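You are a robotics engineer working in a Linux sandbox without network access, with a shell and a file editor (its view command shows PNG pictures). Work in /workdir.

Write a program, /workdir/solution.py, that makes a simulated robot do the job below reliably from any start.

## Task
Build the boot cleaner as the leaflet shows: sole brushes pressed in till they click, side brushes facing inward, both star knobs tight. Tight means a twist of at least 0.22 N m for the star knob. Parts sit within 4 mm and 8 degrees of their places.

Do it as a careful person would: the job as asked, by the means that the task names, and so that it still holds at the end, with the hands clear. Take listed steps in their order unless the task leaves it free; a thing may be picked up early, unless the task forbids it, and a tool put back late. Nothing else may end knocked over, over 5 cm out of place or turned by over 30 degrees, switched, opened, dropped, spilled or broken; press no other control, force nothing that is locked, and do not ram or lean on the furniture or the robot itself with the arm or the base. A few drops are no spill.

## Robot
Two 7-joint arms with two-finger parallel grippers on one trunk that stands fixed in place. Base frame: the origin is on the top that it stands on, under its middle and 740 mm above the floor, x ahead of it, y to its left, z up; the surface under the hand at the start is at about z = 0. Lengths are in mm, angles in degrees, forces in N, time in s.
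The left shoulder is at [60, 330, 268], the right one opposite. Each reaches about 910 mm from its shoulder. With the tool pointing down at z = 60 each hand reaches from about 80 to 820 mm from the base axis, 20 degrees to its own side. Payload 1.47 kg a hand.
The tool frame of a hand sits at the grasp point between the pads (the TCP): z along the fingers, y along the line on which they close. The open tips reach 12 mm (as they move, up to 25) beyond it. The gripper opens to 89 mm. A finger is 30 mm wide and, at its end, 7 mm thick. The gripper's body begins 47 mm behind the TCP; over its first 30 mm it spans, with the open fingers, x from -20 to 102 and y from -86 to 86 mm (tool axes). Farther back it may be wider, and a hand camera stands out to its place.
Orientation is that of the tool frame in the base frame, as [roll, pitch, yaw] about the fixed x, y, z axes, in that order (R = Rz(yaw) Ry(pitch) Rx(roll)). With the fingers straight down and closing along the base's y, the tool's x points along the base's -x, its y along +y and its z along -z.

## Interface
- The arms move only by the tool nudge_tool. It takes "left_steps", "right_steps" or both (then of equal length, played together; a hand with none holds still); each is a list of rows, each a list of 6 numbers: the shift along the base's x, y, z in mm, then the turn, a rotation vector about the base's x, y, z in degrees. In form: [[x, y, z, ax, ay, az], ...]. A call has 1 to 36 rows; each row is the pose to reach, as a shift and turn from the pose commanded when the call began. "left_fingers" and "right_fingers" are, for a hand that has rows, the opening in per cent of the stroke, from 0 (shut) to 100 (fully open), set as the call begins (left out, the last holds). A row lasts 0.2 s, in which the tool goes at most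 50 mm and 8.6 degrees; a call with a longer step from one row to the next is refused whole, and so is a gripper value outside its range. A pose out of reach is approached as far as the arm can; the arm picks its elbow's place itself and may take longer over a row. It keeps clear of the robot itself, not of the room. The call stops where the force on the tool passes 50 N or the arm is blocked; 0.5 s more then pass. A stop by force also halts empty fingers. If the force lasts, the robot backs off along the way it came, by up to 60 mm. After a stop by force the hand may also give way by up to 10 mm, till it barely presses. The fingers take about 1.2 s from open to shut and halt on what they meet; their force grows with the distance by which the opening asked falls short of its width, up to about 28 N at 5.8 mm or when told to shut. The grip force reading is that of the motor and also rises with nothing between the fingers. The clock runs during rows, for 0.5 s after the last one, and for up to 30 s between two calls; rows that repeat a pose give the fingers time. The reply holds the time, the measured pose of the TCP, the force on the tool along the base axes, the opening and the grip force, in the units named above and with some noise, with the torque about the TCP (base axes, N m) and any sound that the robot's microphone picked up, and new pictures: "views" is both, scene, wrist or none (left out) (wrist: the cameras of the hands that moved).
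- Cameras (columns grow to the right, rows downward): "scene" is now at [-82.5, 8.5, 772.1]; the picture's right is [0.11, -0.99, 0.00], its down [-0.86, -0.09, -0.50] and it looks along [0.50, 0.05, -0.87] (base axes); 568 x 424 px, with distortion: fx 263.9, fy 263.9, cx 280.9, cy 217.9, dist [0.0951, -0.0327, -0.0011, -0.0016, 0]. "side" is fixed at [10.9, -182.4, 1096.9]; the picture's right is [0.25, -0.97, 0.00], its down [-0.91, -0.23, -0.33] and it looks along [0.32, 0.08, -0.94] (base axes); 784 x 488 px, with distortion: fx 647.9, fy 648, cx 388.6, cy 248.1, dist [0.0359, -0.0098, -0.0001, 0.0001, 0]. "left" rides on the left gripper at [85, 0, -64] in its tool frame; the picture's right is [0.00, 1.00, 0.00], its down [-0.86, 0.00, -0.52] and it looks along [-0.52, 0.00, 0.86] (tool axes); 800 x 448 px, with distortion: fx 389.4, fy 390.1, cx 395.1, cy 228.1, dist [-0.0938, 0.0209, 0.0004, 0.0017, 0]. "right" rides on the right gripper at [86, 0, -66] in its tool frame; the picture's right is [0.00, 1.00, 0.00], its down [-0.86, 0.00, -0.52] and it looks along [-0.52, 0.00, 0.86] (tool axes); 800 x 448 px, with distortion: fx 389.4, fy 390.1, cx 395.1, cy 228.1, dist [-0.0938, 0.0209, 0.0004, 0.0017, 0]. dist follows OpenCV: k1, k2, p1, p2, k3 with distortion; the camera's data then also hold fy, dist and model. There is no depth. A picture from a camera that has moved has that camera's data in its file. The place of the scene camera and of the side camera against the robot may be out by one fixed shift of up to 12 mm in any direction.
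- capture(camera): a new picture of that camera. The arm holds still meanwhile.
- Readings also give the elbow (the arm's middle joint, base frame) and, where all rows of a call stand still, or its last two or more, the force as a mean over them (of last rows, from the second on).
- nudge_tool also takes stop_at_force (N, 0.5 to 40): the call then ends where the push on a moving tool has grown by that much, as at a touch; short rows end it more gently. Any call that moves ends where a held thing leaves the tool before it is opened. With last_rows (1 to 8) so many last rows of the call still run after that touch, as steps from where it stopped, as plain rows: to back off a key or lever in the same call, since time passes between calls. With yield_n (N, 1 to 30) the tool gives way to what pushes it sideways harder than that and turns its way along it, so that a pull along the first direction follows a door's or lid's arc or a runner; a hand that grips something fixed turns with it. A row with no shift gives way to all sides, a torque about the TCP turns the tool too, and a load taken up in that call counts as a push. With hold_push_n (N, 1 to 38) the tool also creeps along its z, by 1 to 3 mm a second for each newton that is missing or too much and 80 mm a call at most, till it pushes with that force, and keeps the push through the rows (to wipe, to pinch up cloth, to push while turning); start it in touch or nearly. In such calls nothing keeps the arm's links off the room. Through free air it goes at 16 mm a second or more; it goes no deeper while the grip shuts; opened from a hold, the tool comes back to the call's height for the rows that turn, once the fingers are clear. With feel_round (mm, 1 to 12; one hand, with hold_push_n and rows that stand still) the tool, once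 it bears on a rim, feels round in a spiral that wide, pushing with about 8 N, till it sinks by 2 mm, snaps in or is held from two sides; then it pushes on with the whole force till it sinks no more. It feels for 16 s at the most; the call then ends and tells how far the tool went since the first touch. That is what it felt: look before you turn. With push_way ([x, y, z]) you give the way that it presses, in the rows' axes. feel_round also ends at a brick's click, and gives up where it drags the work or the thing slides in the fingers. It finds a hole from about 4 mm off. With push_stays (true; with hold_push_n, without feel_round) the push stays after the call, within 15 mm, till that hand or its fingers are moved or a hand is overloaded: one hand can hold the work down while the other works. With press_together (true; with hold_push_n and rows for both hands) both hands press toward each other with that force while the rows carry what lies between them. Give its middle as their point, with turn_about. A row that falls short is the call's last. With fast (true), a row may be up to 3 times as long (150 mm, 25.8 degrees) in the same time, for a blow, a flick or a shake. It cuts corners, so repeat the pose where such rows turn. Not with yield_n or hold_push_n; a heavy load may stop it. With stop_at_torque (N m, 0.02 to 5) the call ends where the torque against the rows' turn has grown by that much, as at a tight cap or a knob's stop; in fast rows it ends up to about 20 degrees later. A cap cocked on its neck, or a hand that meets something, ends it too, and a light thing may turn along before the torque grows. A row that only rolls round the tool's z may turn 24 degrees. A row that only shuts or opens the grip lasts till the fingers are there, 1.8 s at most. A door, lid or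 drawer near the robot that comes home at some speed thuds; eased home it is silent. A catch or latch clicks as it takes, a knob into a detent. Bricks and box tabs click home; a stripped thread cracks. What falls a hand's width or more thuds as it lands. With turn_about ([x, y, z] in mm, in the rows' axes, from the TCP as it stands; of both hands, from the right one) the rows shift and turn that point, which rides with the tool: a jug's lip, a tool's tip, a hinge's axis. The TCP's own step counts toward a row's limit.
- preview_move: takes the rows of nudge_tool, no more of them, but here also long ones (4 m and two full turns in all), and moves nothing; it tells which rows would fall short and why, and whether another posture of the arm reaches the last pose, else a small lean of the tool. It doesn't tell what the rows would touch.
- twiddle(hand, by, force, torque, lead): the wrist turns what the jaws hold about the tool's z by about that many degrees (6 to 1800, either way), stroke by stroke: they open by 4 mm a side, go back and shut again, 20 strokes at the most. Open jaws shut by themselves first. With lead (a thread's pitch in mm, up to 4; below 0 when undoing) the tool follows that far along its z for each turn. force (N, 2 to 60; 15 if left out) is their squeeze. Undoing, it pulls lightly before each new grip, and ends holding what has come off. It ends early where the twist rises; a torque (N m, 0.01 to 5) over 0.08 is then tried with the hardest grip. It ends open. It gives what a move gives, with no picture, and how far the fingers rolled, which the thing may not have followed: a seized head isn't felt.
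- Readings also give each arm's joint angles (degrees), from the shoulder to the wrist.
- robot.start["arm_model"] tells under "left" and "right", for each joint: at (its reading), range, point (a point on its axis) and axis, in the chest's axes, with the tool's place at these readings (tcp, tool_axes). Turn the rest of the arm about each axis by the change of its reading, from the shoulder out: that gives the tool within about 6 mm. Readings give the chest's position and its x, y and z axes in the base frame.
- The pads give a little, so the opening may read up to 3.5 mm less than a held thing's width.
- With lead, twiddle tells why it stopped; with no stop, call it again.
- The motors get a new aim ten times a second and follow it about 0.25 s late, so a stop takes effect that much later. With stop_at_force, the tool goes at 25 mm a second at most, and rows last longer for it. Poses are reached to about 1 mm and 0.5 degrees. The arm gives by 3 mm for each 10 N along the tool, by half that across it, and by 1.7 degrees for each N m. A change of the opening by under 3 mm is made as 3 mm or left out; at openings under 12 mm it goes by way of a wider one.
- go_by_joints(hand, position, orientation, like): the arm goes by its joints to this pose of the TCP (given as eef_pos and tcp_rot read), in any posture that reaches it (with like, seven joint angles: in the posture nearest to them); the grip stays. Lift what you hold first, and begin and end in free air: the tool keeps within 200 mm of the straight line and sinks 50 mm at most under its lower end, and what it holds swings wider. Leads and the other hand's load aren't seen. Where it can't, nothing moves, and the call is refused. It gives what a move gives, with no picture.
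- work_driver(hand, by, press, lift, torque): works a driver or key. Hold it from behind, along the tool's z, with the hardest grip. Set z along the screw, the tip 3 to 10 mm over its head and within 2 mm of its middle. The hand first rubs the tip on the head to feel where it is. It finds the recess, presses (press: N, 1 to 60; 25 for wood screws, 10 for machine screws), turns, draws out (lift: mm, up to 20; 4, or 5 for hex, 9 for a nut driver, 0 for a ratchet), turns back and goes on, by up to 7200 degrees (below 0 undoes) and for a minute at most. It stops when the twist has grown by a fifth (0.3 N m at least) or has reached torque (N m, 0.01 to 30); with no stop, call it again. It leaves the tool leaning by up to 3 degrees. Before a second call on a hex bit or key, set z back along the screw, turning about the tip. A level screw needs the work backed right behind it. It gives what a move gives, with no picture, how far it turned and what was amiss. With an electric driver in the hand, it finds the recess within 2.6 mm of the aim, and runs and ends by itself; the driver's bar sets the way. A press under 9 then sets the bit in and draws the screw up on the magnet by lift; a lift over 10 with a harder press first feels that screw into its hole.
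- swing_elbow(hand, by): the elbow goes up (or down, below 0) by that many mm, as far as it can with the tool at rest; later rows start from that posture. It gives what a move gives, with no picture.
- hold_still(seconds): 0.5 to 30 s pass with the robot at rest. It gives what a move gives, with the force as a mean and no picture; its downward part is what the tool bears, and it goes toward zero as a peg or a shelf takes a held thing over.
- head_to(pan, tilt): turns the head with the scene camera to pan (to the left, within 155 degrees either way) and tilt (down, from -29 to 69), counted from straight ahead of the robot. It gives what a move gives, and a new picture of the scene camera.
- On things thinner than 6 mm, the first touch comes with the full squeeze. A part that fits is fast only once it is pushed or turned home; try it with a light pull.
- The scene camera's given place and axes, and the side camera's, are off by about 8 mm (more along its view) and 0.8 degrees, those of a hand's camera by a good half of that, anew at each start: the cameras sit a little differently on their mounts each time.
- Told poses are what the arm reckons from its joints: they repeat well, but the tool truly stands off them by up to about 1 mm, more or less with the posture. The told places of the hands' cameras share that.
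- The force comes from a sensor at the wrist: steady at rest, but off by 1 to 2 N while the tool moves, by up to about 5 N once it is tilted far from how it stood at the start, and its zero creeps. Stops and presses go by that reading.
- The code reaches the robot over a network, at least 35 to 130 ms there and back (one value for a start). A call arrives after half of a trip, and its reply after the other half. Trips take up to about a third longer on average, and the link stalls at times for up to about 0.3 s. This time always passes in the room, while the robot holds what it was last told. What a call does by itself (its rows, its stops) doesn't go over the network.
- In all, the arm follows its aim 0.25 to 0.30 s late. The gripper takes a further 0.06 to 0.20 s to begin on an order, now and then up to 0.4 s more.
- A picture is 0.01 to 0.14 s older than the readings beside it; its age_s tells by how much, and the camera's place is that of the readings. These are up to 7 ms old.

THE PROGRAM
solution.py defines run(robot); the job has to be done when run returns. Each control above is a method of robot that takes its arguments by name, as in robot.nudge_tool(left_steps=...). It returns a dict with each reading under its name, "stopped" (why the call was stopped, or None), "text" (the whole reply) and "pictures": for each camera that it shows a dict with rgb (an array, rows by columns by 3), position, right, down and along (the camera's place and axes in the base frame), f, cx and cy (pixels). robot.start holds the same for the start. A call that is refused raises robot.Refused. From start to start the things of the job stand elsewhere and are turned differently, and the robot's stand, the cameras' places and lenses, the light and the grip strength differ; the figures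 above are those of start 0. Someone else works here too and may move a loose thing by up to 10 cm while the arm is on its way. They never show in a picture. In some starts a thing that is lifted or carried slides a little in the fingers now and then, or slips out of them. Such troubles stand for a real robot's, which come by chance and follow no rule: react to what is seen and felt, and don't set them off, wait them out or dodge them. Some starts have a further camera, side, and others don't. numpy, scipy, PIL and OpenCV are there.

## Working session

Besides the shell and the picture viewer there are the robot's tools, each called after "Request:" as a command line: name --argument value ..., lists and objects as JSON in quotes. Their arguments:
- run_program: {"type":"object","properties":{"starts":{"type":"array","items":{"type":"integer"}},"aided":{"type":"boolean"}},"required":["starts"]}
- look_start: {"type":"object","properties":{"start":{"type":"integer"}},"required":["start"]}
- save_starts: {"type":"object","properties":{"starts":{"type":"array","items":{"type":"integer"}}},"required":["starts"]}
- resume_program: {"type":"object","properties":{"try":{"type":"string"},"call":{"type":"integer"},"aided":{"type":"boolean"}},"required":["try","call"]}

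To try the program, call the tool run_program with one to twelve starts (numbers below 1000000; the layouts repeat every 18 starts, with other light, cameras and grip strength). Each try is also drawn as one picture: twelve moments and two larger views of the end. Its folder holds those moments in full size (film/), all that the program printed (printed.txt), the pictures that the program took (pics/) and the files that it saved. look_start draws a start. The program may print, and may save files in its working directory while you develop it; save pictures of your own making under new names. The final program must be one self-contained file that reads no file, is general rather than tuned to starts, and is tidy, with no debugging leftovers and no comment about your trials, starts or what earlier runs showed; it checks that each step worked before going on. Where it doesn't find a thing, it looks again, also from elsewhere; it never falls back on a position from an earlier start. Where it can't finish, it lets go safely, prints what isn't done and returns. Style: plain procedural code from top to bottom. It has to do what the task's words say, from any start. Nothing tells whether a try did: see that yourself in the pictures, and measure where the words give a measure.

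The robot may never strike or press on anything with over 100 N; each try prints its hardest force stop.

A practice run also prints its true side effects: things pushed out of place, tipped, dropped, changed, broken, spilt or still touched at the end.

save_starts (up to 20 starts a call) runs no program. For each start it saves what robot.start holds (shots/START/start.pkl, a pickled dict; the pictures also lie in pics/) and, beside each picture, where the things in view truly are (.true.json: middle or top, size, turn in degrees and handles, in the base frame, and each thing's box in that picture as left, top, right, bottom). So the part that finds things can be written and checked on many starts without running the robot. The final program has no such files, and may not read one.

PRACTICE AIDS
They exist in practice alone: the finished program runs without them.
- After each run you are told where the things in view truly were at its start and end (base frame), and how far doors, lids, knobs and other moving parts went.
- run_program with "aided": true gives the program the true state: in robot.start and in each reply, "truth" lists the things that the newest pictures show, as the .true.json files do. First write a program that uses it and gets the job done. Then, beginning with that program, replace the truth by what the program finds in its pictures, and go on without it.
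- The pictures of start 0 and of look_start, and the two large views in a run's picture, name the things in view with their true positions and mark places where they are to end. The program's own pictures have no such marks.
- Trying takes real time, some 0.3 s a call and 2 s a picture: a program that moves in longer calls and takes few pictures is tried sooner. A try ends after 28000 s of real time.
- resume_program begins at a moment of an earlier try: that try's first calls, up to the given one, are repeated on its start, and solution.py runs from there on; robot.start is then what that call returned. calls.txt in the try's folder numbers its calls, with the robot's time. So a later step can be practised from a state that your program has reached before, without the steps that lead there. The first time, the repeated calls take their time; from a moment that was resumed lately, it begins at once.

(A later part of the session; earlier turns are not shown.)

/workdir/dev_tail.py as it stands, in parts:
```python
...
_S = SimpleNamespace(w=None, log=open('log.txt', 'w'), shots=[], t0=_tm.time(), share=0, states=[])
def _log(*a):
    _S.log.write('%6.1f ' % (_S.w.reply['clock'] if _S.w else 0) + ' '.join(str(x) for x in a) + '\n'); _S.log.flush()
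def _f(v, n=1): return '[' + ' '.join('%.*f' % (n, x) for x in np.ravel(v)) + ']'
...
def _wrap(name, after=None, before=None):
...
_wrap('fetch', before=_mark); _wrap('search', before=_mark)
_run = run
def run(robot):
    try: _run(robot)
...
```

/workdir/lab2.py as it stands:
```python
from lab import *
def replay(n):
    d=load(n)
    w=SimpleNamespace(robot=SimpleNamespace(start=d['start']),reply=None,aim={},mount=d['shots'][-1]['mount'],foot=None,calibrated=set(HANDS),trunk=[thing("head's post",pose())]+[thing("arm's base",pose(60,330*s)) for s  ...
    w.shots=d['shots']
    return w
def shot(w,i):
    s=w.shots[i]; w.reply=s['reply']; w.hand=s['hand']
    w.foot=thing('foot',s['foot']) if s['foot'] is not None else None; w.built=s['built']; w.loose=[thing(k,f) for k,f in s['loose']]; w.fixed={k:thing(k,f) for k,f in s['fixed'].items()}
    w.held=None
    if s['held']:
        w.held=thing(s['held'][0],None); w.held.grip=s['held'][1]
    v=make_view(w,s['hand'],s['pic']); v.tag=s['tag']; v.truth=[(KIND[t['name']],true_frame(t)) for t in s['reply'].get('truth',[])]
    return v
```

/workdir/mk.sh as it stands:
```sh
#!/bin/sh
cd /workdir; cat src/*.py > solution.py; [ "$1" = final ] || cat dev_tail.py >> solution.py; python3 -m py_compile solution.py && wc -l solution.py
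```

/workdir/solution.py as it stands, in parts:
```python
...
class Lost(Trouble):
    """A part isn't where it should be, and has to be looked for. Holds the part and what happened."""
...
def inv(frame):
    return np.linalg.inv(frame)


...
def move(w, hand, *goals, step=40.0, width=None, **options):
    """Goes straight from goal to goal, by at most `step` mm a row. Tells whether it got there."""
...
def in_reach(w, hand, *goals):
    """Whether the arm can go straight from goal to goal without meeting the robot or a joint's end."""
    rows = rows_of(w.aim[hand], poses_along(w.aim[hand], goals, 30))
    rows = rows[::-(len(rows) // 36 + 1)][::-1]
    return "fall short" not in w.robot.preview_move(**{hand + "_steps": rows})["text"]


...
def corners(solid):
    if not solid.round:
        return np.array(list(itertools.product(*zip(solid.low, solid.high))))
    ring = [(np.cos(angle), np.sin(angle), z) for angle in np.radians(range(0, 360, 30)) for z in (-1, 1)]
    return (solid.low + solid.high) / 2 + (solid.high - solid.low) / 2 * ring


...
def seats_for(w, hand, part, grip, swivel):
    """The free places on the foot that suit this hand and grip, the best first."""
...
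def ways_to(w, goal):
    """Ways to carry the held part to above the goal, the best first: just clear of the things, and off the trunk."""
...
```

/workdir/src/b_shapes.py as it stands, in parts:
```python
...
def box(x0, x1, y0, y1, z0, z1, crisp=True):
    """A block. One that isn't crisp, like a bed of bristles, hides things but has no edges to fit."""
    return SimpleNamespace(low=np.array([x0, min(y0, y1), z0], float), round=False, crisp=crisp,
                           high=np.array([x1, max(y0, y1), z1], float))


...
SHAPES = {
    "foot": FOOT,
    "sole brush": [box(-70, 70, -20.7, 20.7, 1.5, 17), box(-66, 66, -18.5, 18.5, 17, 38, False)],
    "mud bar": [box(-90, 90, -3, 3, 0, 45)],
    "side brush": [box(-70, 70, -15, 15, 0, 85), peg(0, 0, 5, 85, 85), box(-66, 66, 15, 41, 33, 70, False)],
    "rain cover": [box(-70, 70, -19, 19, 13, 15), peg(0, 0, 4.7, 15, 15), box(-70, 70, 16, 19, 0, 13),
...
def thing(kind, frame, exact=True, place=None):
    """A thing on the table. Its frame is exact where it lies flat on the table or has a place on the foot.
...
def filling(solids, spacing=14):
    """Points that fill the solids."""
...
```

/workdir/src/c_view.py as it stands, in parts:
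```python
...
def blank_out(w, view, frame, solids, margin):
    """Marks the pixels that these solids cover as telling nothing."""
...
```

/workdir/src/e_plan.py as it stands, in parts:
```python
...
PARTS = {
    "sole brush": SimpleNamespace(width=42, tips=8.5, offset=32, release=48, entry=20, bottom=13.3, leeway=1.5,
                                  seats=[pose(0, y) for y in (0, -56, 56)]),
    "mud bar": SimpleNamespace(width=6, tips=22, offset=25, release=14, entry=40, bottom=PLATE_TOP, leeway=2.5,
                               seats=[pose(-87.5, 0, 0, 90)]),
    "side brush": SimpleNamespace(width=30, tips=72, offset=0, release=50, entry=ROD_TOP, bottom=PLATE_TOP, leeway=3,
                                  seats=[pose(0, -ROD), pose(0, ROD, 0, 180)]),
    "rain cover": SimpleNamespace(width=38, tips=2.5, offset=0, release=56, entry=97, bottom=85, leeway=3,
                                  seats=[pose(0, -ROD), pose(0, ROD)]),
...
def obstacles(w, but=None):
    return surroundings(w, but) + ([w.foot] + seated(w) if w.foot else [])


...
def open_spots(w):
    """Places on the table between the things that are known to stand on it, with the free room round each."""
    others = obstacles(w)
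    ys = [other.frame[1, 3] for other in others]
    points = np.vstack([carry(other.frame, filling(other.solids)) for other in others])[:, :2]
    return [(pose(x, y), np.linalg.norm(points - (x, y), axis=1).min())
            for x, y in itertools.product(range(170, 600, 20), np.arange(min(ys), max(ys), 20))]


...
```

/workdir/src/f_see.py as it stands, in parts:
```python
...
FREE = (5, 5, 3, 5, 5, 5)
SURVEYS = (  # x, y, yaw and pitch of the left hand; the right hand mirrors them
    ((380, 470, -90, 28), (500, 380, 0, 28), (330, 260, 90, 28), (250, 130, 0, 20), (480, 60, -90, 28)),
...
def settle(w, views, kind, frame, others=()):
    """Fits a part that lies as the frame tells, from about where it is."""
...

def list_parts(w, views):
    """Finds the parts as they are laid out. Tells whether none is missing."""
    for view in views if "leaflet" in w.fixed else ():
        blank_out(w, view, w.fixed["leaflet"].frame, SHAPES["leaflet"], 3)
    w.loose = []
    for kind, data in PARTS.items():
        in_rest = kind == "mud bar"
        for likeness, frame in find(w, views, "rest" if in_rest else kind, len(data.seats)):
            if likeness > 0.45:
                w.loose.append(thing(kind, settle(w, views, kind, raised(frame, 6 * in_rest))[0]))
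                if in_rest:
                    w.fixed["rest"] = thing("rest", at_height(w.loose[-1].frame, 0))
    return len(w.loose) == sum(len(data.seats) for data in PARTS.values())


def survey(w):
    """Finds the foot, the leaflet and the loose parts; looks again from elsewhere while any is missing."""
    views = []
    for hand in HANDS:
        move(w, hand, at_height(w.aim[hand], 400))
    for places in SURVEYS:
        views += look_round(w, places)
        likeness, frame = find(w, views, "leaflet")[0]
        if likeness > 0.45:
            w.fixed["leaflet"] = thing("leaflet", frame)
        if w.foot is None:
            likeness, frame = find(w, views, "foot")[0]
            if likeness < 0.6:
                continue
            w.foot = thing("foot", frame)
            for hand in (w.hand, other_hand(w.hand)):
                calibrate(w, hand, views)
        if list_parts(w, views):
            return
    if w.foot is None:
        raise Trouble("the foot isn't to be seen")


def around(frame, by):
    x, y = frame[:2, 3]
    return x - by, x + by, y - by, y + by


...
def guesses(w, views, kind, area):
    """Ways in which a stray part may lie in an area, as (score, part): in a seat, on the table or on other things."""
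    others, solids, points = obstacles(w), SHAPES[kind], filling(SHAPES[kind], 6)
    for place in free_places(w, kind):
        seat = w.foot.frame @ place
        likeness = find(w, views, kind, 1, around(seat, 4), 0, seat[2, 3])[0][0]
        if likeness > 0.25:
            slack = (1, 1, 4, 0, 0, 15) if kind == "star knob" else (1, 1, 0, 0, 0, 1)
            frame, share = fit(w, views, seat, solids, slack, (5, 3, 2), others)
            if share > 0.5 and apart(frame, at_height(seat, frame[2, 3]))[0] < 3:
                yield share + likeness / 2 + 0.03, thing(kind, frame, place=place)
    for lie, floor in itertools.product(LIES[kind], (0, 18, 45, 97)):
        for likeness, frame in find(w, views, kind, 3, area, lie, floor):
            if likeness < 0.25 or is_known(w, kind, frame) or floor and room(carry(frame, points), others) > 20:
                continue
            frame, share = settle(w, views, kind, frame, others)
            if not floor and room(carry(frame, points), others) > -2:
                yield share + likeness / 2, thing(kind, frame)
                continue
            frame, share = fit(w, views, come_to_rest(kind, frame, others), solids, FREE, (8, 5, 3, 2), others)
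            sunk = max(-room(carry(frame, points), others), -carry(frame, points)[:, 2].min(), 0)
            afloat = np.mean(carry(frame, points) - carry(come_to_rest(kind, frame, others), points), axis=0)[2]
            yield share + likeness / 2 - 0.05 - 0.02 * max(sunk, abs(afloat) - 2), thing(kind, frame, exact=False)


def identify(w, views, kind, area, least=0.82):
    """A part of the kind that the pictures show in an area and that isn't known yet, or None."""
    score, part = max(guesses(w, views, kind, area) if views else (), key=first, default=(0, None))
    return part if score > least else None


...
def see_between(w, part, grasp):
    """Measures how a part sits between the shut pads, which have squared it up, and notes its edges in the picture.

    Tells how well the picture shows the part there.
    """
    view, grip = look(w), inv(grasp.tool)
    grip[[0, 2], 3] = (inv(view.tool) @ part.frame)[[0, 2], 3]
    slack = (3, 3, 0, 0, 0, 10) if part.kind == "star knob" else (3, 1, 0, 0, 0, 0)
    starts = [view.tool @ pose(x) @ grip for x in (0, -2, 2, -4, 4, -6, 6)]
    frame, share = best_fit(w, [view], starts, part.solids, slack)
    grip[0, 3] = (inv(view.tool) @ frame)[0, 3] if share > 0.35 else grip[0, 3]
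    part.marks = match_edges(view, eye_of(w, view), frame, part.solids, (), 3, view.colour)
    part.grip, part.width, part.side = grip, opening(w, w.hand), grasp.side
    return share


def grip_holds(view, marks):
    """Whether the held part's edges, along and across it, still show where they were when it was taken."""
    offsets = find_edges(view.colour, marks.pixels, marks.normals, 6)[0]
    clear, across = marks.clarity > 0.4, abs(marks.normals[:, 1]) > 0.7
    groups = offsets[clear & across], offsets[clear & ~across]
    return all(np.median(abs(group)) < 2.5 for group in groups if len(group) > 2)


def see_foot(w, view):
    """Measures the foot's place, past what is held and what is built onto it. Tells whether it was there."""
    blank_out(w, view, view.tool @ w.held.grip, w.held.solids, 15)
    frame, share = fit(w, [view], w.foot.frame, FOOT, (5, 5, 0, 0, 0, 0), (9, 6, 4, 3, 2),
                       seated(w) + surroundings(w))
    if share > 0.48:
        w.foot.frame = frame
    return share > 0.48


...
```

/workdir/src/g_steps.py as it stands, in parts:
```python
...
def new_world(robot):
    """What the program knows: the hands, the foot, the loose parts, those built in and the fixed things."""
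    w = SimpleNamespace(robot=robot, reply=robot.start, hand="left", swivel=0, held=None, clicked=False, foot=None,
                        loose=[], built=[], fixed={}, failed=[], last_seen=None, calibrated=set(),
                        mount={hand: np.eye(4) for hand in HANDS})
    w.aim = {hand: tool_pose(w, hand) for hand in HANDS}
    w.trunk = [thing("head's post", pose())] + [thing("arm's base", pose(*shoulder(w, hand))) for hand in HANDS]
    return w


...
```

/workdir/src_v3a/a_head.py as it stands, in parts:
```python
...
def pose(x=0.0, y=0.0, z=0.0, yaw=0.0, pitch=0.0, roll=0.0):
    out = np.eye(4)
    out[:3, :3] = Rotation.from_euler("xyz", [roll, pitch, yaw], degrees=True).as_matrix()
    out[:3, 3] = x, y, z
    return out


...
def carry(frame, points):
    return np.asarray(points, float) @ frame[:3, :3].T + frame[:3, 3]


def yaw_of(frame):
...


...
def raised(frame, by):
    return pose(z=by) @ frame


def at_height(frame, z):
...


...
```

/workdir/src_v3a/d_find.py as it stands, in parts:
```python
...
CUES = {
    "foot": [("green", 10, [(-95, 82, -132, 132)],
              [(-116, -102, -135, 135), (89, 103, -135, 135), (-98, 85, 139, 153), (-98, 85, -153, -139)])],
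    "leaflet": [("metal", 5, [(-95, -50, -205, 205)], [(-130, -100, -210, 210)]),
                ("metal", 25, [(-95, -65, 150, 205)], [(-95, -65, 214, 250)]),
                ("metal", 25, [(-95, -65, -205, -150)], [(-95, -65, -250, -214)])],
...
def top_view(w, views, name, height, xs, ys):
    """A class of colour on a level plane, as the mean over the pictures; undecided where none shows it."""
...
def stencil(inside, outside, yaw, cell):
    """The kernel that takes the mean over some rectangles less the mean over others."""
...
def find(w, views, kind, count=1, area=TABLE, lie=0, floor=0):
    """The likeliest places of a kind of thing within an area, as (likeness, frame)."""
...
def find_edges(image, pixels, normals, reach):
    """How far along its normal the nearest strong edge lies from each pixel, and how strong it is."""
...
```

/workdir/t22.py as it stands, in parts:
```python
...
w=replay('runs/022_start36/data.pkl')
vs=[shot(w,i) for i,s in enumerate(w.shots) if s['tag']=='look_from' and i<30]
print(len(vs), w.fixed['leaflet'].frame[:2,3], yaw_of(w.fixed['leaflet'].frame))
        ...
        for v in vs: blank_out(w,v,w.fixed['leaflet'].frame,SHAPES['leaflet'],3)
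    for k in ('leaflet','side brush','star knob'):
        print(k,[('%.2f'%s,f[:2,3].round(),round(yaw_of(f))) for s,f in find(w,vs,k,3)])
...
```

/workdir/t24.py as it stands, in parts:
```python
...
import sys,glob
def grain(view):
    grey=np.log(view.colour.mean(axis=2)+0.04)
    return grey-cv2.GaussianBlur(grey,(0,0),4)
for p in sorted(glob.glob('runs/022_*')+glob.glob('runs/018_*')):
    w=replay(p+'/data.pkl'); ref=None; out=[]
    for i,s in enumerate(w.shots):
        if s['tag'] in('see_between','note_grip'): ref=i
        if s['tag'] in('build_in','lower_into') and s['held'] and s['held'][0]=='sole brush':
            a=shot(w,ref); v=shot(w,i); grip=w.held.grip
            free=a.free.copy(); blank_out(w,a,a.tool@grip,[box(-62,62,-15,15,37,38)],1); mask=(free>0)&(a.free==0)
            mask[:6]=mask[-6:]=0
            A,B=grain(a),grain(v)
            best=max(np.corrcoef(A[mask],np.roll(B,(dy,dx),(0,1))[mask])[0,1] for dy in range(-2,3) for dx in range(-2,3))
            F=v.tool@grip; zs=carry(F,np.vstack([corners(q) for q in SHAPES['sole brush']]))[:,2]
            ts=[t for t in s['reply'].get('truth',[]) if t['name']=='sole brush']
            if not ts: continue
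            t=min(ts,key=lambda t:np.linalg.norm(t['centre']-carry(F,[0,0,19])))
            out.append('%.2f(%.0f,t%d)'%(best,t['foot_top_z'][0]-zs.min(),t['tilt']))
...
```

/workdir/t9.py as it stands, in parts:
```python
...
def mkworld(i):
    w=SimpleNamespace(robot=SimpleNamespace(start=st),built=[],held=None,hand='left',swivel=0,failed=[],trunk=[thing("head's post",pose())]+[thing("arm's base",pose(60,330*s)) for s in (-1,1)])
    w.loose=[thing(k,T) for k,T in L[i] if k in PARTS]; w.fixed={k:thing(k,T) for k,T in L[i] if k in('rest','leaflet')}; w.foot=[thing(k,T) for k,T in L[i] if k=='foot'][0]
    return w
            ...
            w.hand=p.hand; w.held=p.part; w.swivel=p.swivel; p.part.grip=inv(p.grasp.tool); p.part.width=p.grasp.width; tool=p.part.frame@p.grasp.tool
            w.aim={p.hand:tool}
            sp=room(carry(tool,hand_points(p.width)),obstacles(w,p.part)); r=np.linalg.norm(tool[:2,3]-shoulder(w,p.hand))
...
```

```bash
cd /workdir; cat > t23.py <<'EOF'
from lab2 import *
import sys,glob
# survey regression: weakest true and strongest false (likeness, share) per kind
for p in sys.argv[1:]:
    try: w=replay(p+'/data.pkl')
    except Exception as e: continue
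    idx=[i for i,s in enumerate(w.shots[:20]) if s['tag']=='look_from']
    if len(idx)<18 or len(w.shots)<21: continue
    vs=[shot(w,i) for i in idx]; shot(w,20)
    truth={}
    for v in vs:
        for k,T in v.truth:
            if not any(np.linalg.norm(T[:2,3]-U[:2,3])<15 for U in truth.setdefault(k,[])): truth[k].append(T)
    if not truth:
        for k,f in w.shots[20]['loose']: truth.setdefault(k,[]).append(f)
    lf=find(w,vs,'leaflet',2); out=[]
    for v in vs: blank_out(w,v,lf[0][1],SHAPES['leaflet'],3)
    for k,d in PARTS.items():
        F=find(w,vs,'rest' if k=='mud bar' else k,len(d.seats)+2); T=[];N=[]
        for s,f in F:
            f,sh=settle(w,vs,k,raised(f,6*(k=='mud bar')))
            ok=any(np.linalg.norm(f[:2,3]-U[:2,3])<12 for U in truth.get(k,[]))
            (T if ok else N).append((sh+s/2,s,sh))
        out.append('%s %s/%s'%(k[:2],'%.2f(%.2f %.2f)'%min(T) if len(T)>=len(d.seats) else 'MISS','%.2f(%.2f %.2f)'%max(N,default=(0,0,0))))
    print(p[5:],' '.join(out),flush=True)
EOF
(python3 t23.py runs/022_start3[0-3]  > /tmp/a.txt &  python3 t23.py runs/022_start3[5-8] > /tmp/b.txt; wait); cat /tmp/a.txt /tmp/b.txt
cat > t25.py <<'EOF'
from lab2 import *
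for n,k,c in ((36,'side brush',(637,72)),(38,'side brush',(505,259)),(38,'side brush',(472,-290)),(38,'rain cover',(111,144)),(37,'rain cover',(66,157))):
    w=replay('runs/022_start%d/data.pkl'%n)
    vs=[shot(w,i) for i in range(20)]
    lk,f=find(w,vs,k,1,around(pose(*c),15))[0]; f=settle(w,vs,k,f)[0]; vals=[]
    xs,ys=np.arange(-120,121,2.)+f[0,3],np.arange(-120,121,2.)+f[1,3]
    for name,h,i,o in CUES[k]:
        m=top_view(w,vs,name,h,xs,ys); vals.append(cv2.filter2D(m,-1,stencil(i,o,yaw_of(f),2.))[60,60])
    print(n,k,f[:2,3].round(),round(yaw_of(f)),'%.2f'%lk,np.round(vals,2))
EOF
python3 t25.py
```

```text
022_start30 so 0.96(0.82 0.54)/0.73(0.49 0.48) mu 1.05(0.67 0.71)/0.34(0.20 0.24) si 1.28(0.88 0.84)/0.39(0.27 0.25) ra 1.17(0.77 0.78)/0.55(0.19 0.46) st 1.25(0.99 0.75)/0.61(0.24 0.49)
022_start31 so 1.08(0.89 0.64)/0.51(0.43 0.30) mu 1.02(0.74 0.65)/0.38(0.26 0.25) si 1.34(0.87 0.91)/0.46(0.31 0.30) ra 1.31(0.92 0.85)/0.43(0.19 0.34) st 1.30(0.96 0.82)/0.67(0.24 0.55)
022_start32 so 1.21(0.89 0.77)/0.59(0.42 0.38) mu 1.11(0.68 0.77)/0.33(0.23 0.21) si 1.29(0.88 0.85)/0.42(0.37 0.23) ra 1.32(0.92 0.86)/0.41(0.19 0.31) st 1.35(0.99 0.86)/0.58(0.23 0.46)
022_start33 so 1.10(0.83 0.68)/0.66(0.42 0.45) mu 0.89(0.67 0.56)/0.28(0.22 0.17) si 1.02(0.91 0.56)/0.48(0.33 0.32) ra 1.18(0.88 0.74)/0.57(0.20 0.47) st 1.12(0.99 0.62)/0.84(0.24 0.72)
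022_start35 so 1.11(0.83 0.69)/0.61(0.35 0.43) mu 1.16(0.69 0.82)/0.42(0.39 0.22) si 1.21(0.90 0.77)/0.43(0.25 0.31) ra 1.21(0.80 0.81)/0.41(0.26 0.27) st 1.34(1.00 0.84)/1.03(0.24 0.91)
022_start36 so 1.05(0.77 0.67)/0.64(0.40 0.44) mu 1.06(0.68 0.72)/0.28(0.30 0.13) si 0.99(0.31 0.83)/0.39(0.31 0.23) ra 1.02(0.89 0.58)/0.34(0.20 0.24) st 1.24(0.99 0.74)/0.42(0.24 0.30)
022_start37 so 0.96(0.80 0.56)/0.79(0.48 0.55) mu 1.03(0.72 0.67)/0.33(0.24 0.21) si 1.24(0.70 0.89)/0.37(0.25 0.25) ra 1.18(0.60 0.88)/0.36(0.18 0.27) st 1.38(0.99 0.89)/0.93(0.24 0.81)
022_start38 so 1.00(0.76 0.62)/0.44(0.29 0.30) mu 1.11(0.75 0.73)/0.36(0.35 0.18) si 1.17(0.56 0.89)/0.33(0.25 0.21) ra 1.13(0.59 0.84)/0.40(0.15 0.33) st 1.32(0.92 0.86)/0.96(0.24 0.84)
36 side brush [637.  73.] -83 0.31 [0.09 0.72 0.48]
38 side brush [505. 259.] -124 0.56 [0.5  0.61 0.71]
38 side brush [ 472. -290.] -85 0.69 [0.54 0.99 0.9 ]
38 rain cover [111. 144.] 155 0.86 [0.99 0.99 0.87]
37 rain cover [ 67. 157.] 111 0.89 [0.99 1.   0.85]
```

```bash
cd /workdir; python3 - <<'EOF'
def sub(path, old, new, count=1):
    s=open(path).read(); assert old in s,(path,old); open(path,'w').write(s.replace(old,new,count))
sub('src/e_plan.py','''    """Places on the table between the things that are known to stand on it, with the free room round each."""
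    others = obstacles(w)
    ys = [other.frame[1, 3] for other in others]
    points = np.vstack([carry(other.frame, filling(other.solids)) for other in others])[:, :2]
''','''    """Places on that stretch of the table where the things were laid out, with the free room round each."""
    points = np.vstack([carry(other.frame, filling(other.solids)) for other in obstacles(w)])[:, :2]
''')
sub('src/e_plan.py','np.arange(min(ys), max(ys), 20))]','np.arange(*w.stretch, 20))]')
sub('src/g_steps.py','last_seen=None, calibrated=set(),','last_seen=None, stretch=(-300, 300), calibrated=set(),')
s=open('src/f_see.py').read()
a=s.index('def list_parts'); b=s.index('def survey')
s=s[:a]+'''def list_parts(w, views):
    """Finds the parts as they are laid out. Tells whether none is missing."""
    for view in views if "leaflet" in w.fixed else ():
        blank_out(w, view, w.fixed["leaflet"].frame, SHAPES["leaflet"], 3)
    w.loose = []
    for kind, data in PARTS.items():
        in_rest, found = kind == "mud bar", []
        for likeness, frame in find(w, views, "rest" if in_rest else kind, len(data.seats) + 2):
            frame, share = settle(w, views, kind, raised(frame, 6 * in_rest))
            if likeness > HINT and share + likeness / 2 > SURE:
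                found.append((share + likeness / 2, thing(kind, frame)))
        w.loose += [part for _, part in sorted(found, key=first)[-len(data.seats):]]
        if in_rest and found:
            w.fixed["rest"] = thing("rest", at_height(w.loose[-1].frame, 0))
    ys = [part.frame[1, 3] for part in w.loose] + list(w.stretch)
    w.stretch = min(ys), max(ys)
    return len(w.loose) == sum(len(data.seats) for data in PARTS.values())


'''+s[b:]
s=s.replace('likeness > 0.25','likeness > HINT').replace('likeness < 0.25','likeness < HINT').replace('least=0.82','least=SURE')
s=s.replace('''SURVEYS = (''','''HINT = 0.28  # the likeness from which a place is worth a closer look
SURE = 0.82  # the score from which a part counts as found: its share of matching edges plus half its likeness
SURVEYS = (''',1)
a=s.index('def grip_holds'); b=s.index('def see_foot')
s=s[:a]+'''def grain(view):
    grey = np.log(view.colour.mean(axis=2) + 0.04)
    return grey - cv2.GaussianBlur(grey, (0, 0), 4)


def grip_holds(view, marks):
    """Whether the held part's edges, along and across it, and its bristles show where they did when it was taken."""
    offsets = find_edges(view.colour, marks.pixels, marks.normals, 6)[0]
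    clear, across = marks.clarity > 0.4, abs(marks.normals[:, 1]) > 0.7
    if any(np.median(abs(offsets[group])) > 2.5 for group in (clear & across, clear & ~across) if group.sum() > 2):
        return False
    now, shifts = grain(view), itertools.product(range(-2, 3), repeat=2)
    return not marks.bristles.any() or any(
        np.corrcoef(marks.grain, np.roll(now, shift, (0, 1))[marks.bristles])[0, 1] > 0.45 for shift in shifts)


'''+s[b:]
s=s.replace('''    part.grip, part.width, part.side = grip,''','''    shown = view.free > 0
    if part.kind == "sole brush" and not grasp.side:
        blank_out(w, view, frame, [box(-62, 62, -15, 15, 37, 38)], 1)
    part.marks.bristles = shown & (view.free == 0)
    part.marks.grain = grain(view)[part.marks.bristles]
    part.grip, part.width, part.side = grip,''')
open('src/f_see.py','w').write(s)
EOF
grep -n "def see_between" -A22 src/f_see.py; sed -i 's/failed=\[\],trunk/failed=[],stretch=(-350,450),trunk/' t9.py; sed -i 's/w.aim={p.hand:tool}/w.aim={p.hand:tool}/' t9.py; python3 t9.py 5 2>&1 | tail; cat runs/022_start37/log.txt | grep -v "state\|look \|see_foot\|grip_holds True" | awk '$1>230' | cut -c1-120 | head -90
```

```text
261:def see_between(w, part, grasp):
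262-    """Measures how a part sits between the shut pads, which have squared it up, and notes its edges in the picture.
263-
264-    Tells how well the picture shows the part there.
265-    """
266-    view, grip = look(w), inv(grasp.tool)
267-    grip[[0, 2], 3] = (inv(view.tool) @ part.frame)[[0, 2], 3]
268-    slack = (3, 3, 0, 0, 0, 10) if part.kind == "star knob" else (3, 1, 0, 0, 0, 0)
269-    starts = [view.tool @ pose(x) @ grip for x in (0, -2, 2, -4, 4, -6, 6)]
270-    frame, share = best_fit(w, [view], starts, part.solids, slack)
271-    grip[0, 3] = (inv(view.tool) @ frame)[0, 3] if share > 0.35 else grip[0, 3]
272-    part.marks = match_edges(view, eye_of(w, view), frame, part.solids, (), 3, view.colour)
273-    shown = view.free > 0
274-    if part.kind == "sole brush" and not grasp.side:
275-        blank_out(w, view, frame, [box(-62, 62, -15, 15, 37, 38)], 1)
276-    part.marks.bristles = shown & (view.free == 0)
277-    part.marks.grain = grain(view)[part.marks.bristles]
278-    part.grip, part.width, part.side = grip, opening(w, w.hand), grasp.side
279-    return share
280-
281-
282-def grain(view):
283-    grey = np.log(view.colour.mean(axis=2) + 0.04)
5 9 s max 3.2 sole r r264 sw0 sp4 | sole l r146 sw-168 sp26 | rain r r148 sw-168 sp20 VIA lean14 | spot 2.1s
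      so:83/18 so:104/10 so:106/16 mu:118/13 si:127/15 si:127/17 ra:124/16 ra:57/10 ra:124/23 st:127/12 st:127/16
 237.2  close_on True [0.2 0.0 -0.1 0.0 0.0 0.0] 0.69
 242.4   haul True [219 10 110]
 247.2     reply r [220.2 11.2 58.9] err [0 1 4] F [-1 -2 2] o 6.1 F  u 12.1
 249.9  lower_into True 12.1 [-88 0]
 252.3   see_seated True [0.1 0.1 -0.2 0.0 0.0 -0.1] 0.91
 252.3 PLAN side brush [424 -283 0] tilt 0 right 0 w 54 side 0 direct
 255.7   see_part True [-0.3 0.2 0.0 0.0 0.0 0.2] 1.00
 263.5  close_on True [0.3 0.0 -0.4 0.0 0.0 0.0] 0.92
 268.2   haul True [331 -103 224]
 268.2   grip_holds False 53:3.6 76:3.4
 268.2 PUT DOWN
 274.2   haul True [350 -226 122]
 274.2     reply r [349.7 -226.1 103.2] err [0 -0 14] F [-0 -1 -2] o 29.9 F  u 6.1
 279.4  put down at [350 -226 213]
 279.4 PLAN side brush [350 -226 0] tilt 0 right 0 w 54 side 0 direct
 281.6   see_part True [-0.2 -0.4 0.0 0.0 0.0 -0.2] 0.99
 289.5  close_on True [-0.4 0.0 -0.3 0.0 0.0 0.0] 0.94
 293.8   haul True [332 -103 224]
 293.8   grip_holds False 53:2.9 76:2.2
 293.8 PUT DOWN
 299.7   haul True [350 -226 122]
 299.7     reply r [350.2 -225.6 106.6] err [-0 0 18] F [-0 0 -3] o 29.9 F  u 9.6
 305.0  put down at [350 -226 217]
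 305.0 PLAN side brush [350 -226 0] tilt 0 right 0 w 54 side 0 direct
 307.0   see_part True [0.1 -0.7 0.0 0.0 0.0 0.0] 0.98
 314.8  close_on True [0.1 0.0 -0.1 0.0 0.0 0.0] 0.93
 318.8   haul True [331 -103 224]
 326.2     reply r [330.8 -103.4 109.1] err [-0 -0 4] F [0 -0 -3] o 29.9 F  u 12.3
 328.9  lower_into True 12.3 [0 -108]
 331.3   see_seated True [-0.1 0.7 -0.0 0.0 0.0 0.0] 0.92
 331.3 PLAN side brush [550 128 0] tilt 0 left 0 w 54 side 0 direct
 339.1   see_part True [-0.4 0.6 0.0 0.0 0.0 0.1] 0.99
 347.0  close_on True [-0.2 0.0 0.2 0.0 0.0 0.0] 0.83
 352.1   haul True [289 109 223]
 355.6     reply l [291.1 107.9 184.2] err [1 -1 66] F [0 1 -2] o 29.9 F  u 87.7
 359.1     reply l [291.3 109.6 184.6] err [-1 1 66] F [0 -0 -2] o 29.9 F  u 88.1
 362.1     reply l [288.3 109.2 184.0] err [-0 1 66] F [2 0 -3] o 29.9 F  u 87.5
 368.8     reply l [290.6 108.5 108.4] err [-1 1 4] F [1 4 -1] o 29.9 F  u 11.9
 371.2  lower_into True 11.9 [0 108]
 374.0   see_seated True [-0.8 -0.4 0.0 0.0 0.0 0.1] 0.90
 374.0 PLAN rain cover [67 157 0] tilt 0 left 168 w 62 side 0 direct
 382.5   see_part True [0.2 -0.3 0.0 0.0 0.0 -0.1] 0.97
 389.8  close_on True [0.6 -0.0 0.1 0.0 0.0 0.0] 0.69
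 394.9   haul True [291 109 141]
 396.3     reply l [291.2 109.3 123.8] err [0 0 6] F [-0 -0 0] o 38.1 F  u 97.3
 399.9     reply l [289.9 108.8 123.2] err [1 -0 6] F [0 0 0] o 38.1 F  u 96.7
 403.1     reply l [292.2 109.9 123.9] err [-1 0 6] F [0 -0 1] o 38.1 F  u 97.4
 408.4     reply l [290.8 109.2 111.8] err [1 -1 4] F [0 -0 1] o 38.1 F  u 85.3
 410.4  lower_into True 85.3 [0 108]
 412.8   see_seated True [-0.4 0.2 -0.2 0.0 0.0 -0.2] 0.93
 412.8 PLAN rain cover [238 -346 0] tilt 0 right 168 w 62 side 0 direct
 428.5   see_part True [0.6 -0.2 0.0 0.0 0.0 0.0] 0.97
 435.9  close_on True [1.0 -0.0 -0.7 0.0 0.0 0.0] 0.72
 441.5   haul True [334 -103 142]
 444.9     reply r [332.2 -103.2 112.2] err [-0 -0 4] F [-0 -0 -0] o 38.1 F  u 84.9
 446.9  lower_into True 84.9 [0 -108]
 449.3   see_seated True [0.1 0.3 0.3 0.0 0.0 -0.1] 0.94
 449.3 PLAN star knob [386 336 0] tilt 0 left 0 w 59.5 side 0 direct
 464.0   see_part True [0.4 0.3 0.0 0.0 0.0 -0.1] 0.79
 471.3  close_on True [-0.0 0.0 -0.2 0.0 0.0 -0.0] 0.59
 476.3   haul True [290 109 159]
 477.7     reply l [289.7 109.3 138.9] err [-0 0 4] F [0 -0 1] o 35.7 F  u 107.4
 481.2     reply l [289.4 108.9 138.7] err [-0 0 -4] F [0 -0 1] o 35.7 F  u 107.2
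 482.8   takes_thread True
 482.8  lower_into True 107.2 [0 108]
 482.8     reply l [289.0 109.1 135.3] err [0 0 0] F [0 0 1] o 52.0   
 549.4     reply l [289.5 109.1 133.1] err [0 0 0] F [0 -0 1] o 52.0   
 615.1     reply l [290.1 110.0 132.6] err [0 0 0] F [1 -0 1] o 52.0 the twist at the wrist rose to the torque asked fo 
 640.7  tighten True
 642.6 PLAN star knob [95 -61 0] tilt 0 left 0 w 59.5 side 0 direct
 652.2   see_part True [0.5 0.8 0.0 0.0 0.0 0.1] 0.92
 659.4  close_on True [-0.2 0.1 -0.2 0.0 0.0 0.0] 0.66
 659.4   reach False left [332 -103 158] 15
 664.7   haul True [332 -103 158]
 666.1     reply l [331.5 -103.2 139.5] err [-0 0 5] F [2 -1 -2] o 35.7 F  u 108.0
 669.4     reply l [331.0 -103.1 139.4] err [-0 0 -4] F [-1 -0 0] o 35.7 F  u 107.9
 670.9   takes_thread True
 670.9  lower_into True 107.9 [0 -108]
 670.9     reply l [331.4 -102.4 137.3] err [0 0 0] F [0 -0 1] o 52.0   
 736.9     reply l [331.8 -102.8 135.2] err [0 0 0] F [1 -0 1] o 52.0   
 801.9     reply l [331.7 -102.7 133.7] err [0 0 0] F [1 0 1] o 52.7 the twist at the wrist rose to the torque asked fo 
 838.2  tighten True
```

```bash
cd /workdir; cat > inj_tail.py <<'EOF'

# ======== development only: own drops, to exercise the recovery
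_P = {'sole brush': 0.25, 'mud bar': 0.5, 'side brush': 0.4, 'rain cover': 0.4, 'star knob': 0.6}
_build_in = build_in
def build_in(w):
    if not hasattr(_S, 'rng'): _S.rng, _S.drops = np.random.default_rng(int(abs(w.foot.frame[:2, 3] @ [1000, 77]))), {}
    part = w.held
    if _S.drops.get(part.kind, 0) < 2 and _S.rng.random() < _P[part.kind]:
        for place in seats_for(w, w.hand, part, part.grip, w.swivel):
            goal = w.foot.frame @ at_height(place, max(PARTS[part.kind].entry, 45) + 18) @ inv(part.grip)
            for path in ways_to(w, goal)[:1]:
                if in_reach(w, w.hand, *path, goal):
                    _S.drops[part.kind] = _S.drops.get(part.kind, 0) + 1
                    n = int(len(path) * _S.rng.uniform(0.45, 1.0)) + 1
                    move(w, w.hand, *path[:n], step=36)
                    tip = raised(w.aim[w.hand], 15) @ pose(pitch=_S.rng.uniform(-12, 12), roll=_S.rng.uniform(-15, 15))
                    move(w, w.hand, tip)
                    _log('INJECTED DROP', part.kind, _f(part.frame[:3, 3], 0))
                    w.held = None; move(w, w.hand, raised(tip, 5), width=part.width + 25); move(w, w.hand, raised(tip, 40))
                    w.held = part
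                    raise Lost(part, 'was dropped on purpose')
    _build_in(w)
EOF
python3 - <<'EOF'
s=open('/workdir/dev_tail.py').read()
if 'TRUTH' not in s:
    s=s.replace("_run = run\n","""def _truth(r, b, w, v, k, *a):
    seen = {tuple(t['centre']): t for s in _S.shots[-len(v):] for t in s['reply'].get('truth', []) if t['name'] == k} if v else {}
    if r:
        P = carry(r.frame, np.vstack([corners(q) for q in r.solids])); m = (P.min(0) + P.max(0)) / 2
        t = min(seen.values(), key=lambda t: np.linalg.norm(t['centre'][:2] - m[:2]), default=None)
        _log('    TRUTH mine', _f(m, 0), 'true', t and (t['centre'], t['yaw'], t['tilt']))
    else: _log('    TRUTH', [(t['centre'], t['tilt']) for t in seen.values()])
_wrap('identify', _truth)
_run = run
""")
    open('/workdir/dev_tail.py','w').write(s)
EOF
./mk.sh; cat inj_tail.py >> solution.py; python3 -m py_compile solution.py
```

```text
1589 solution.py
```

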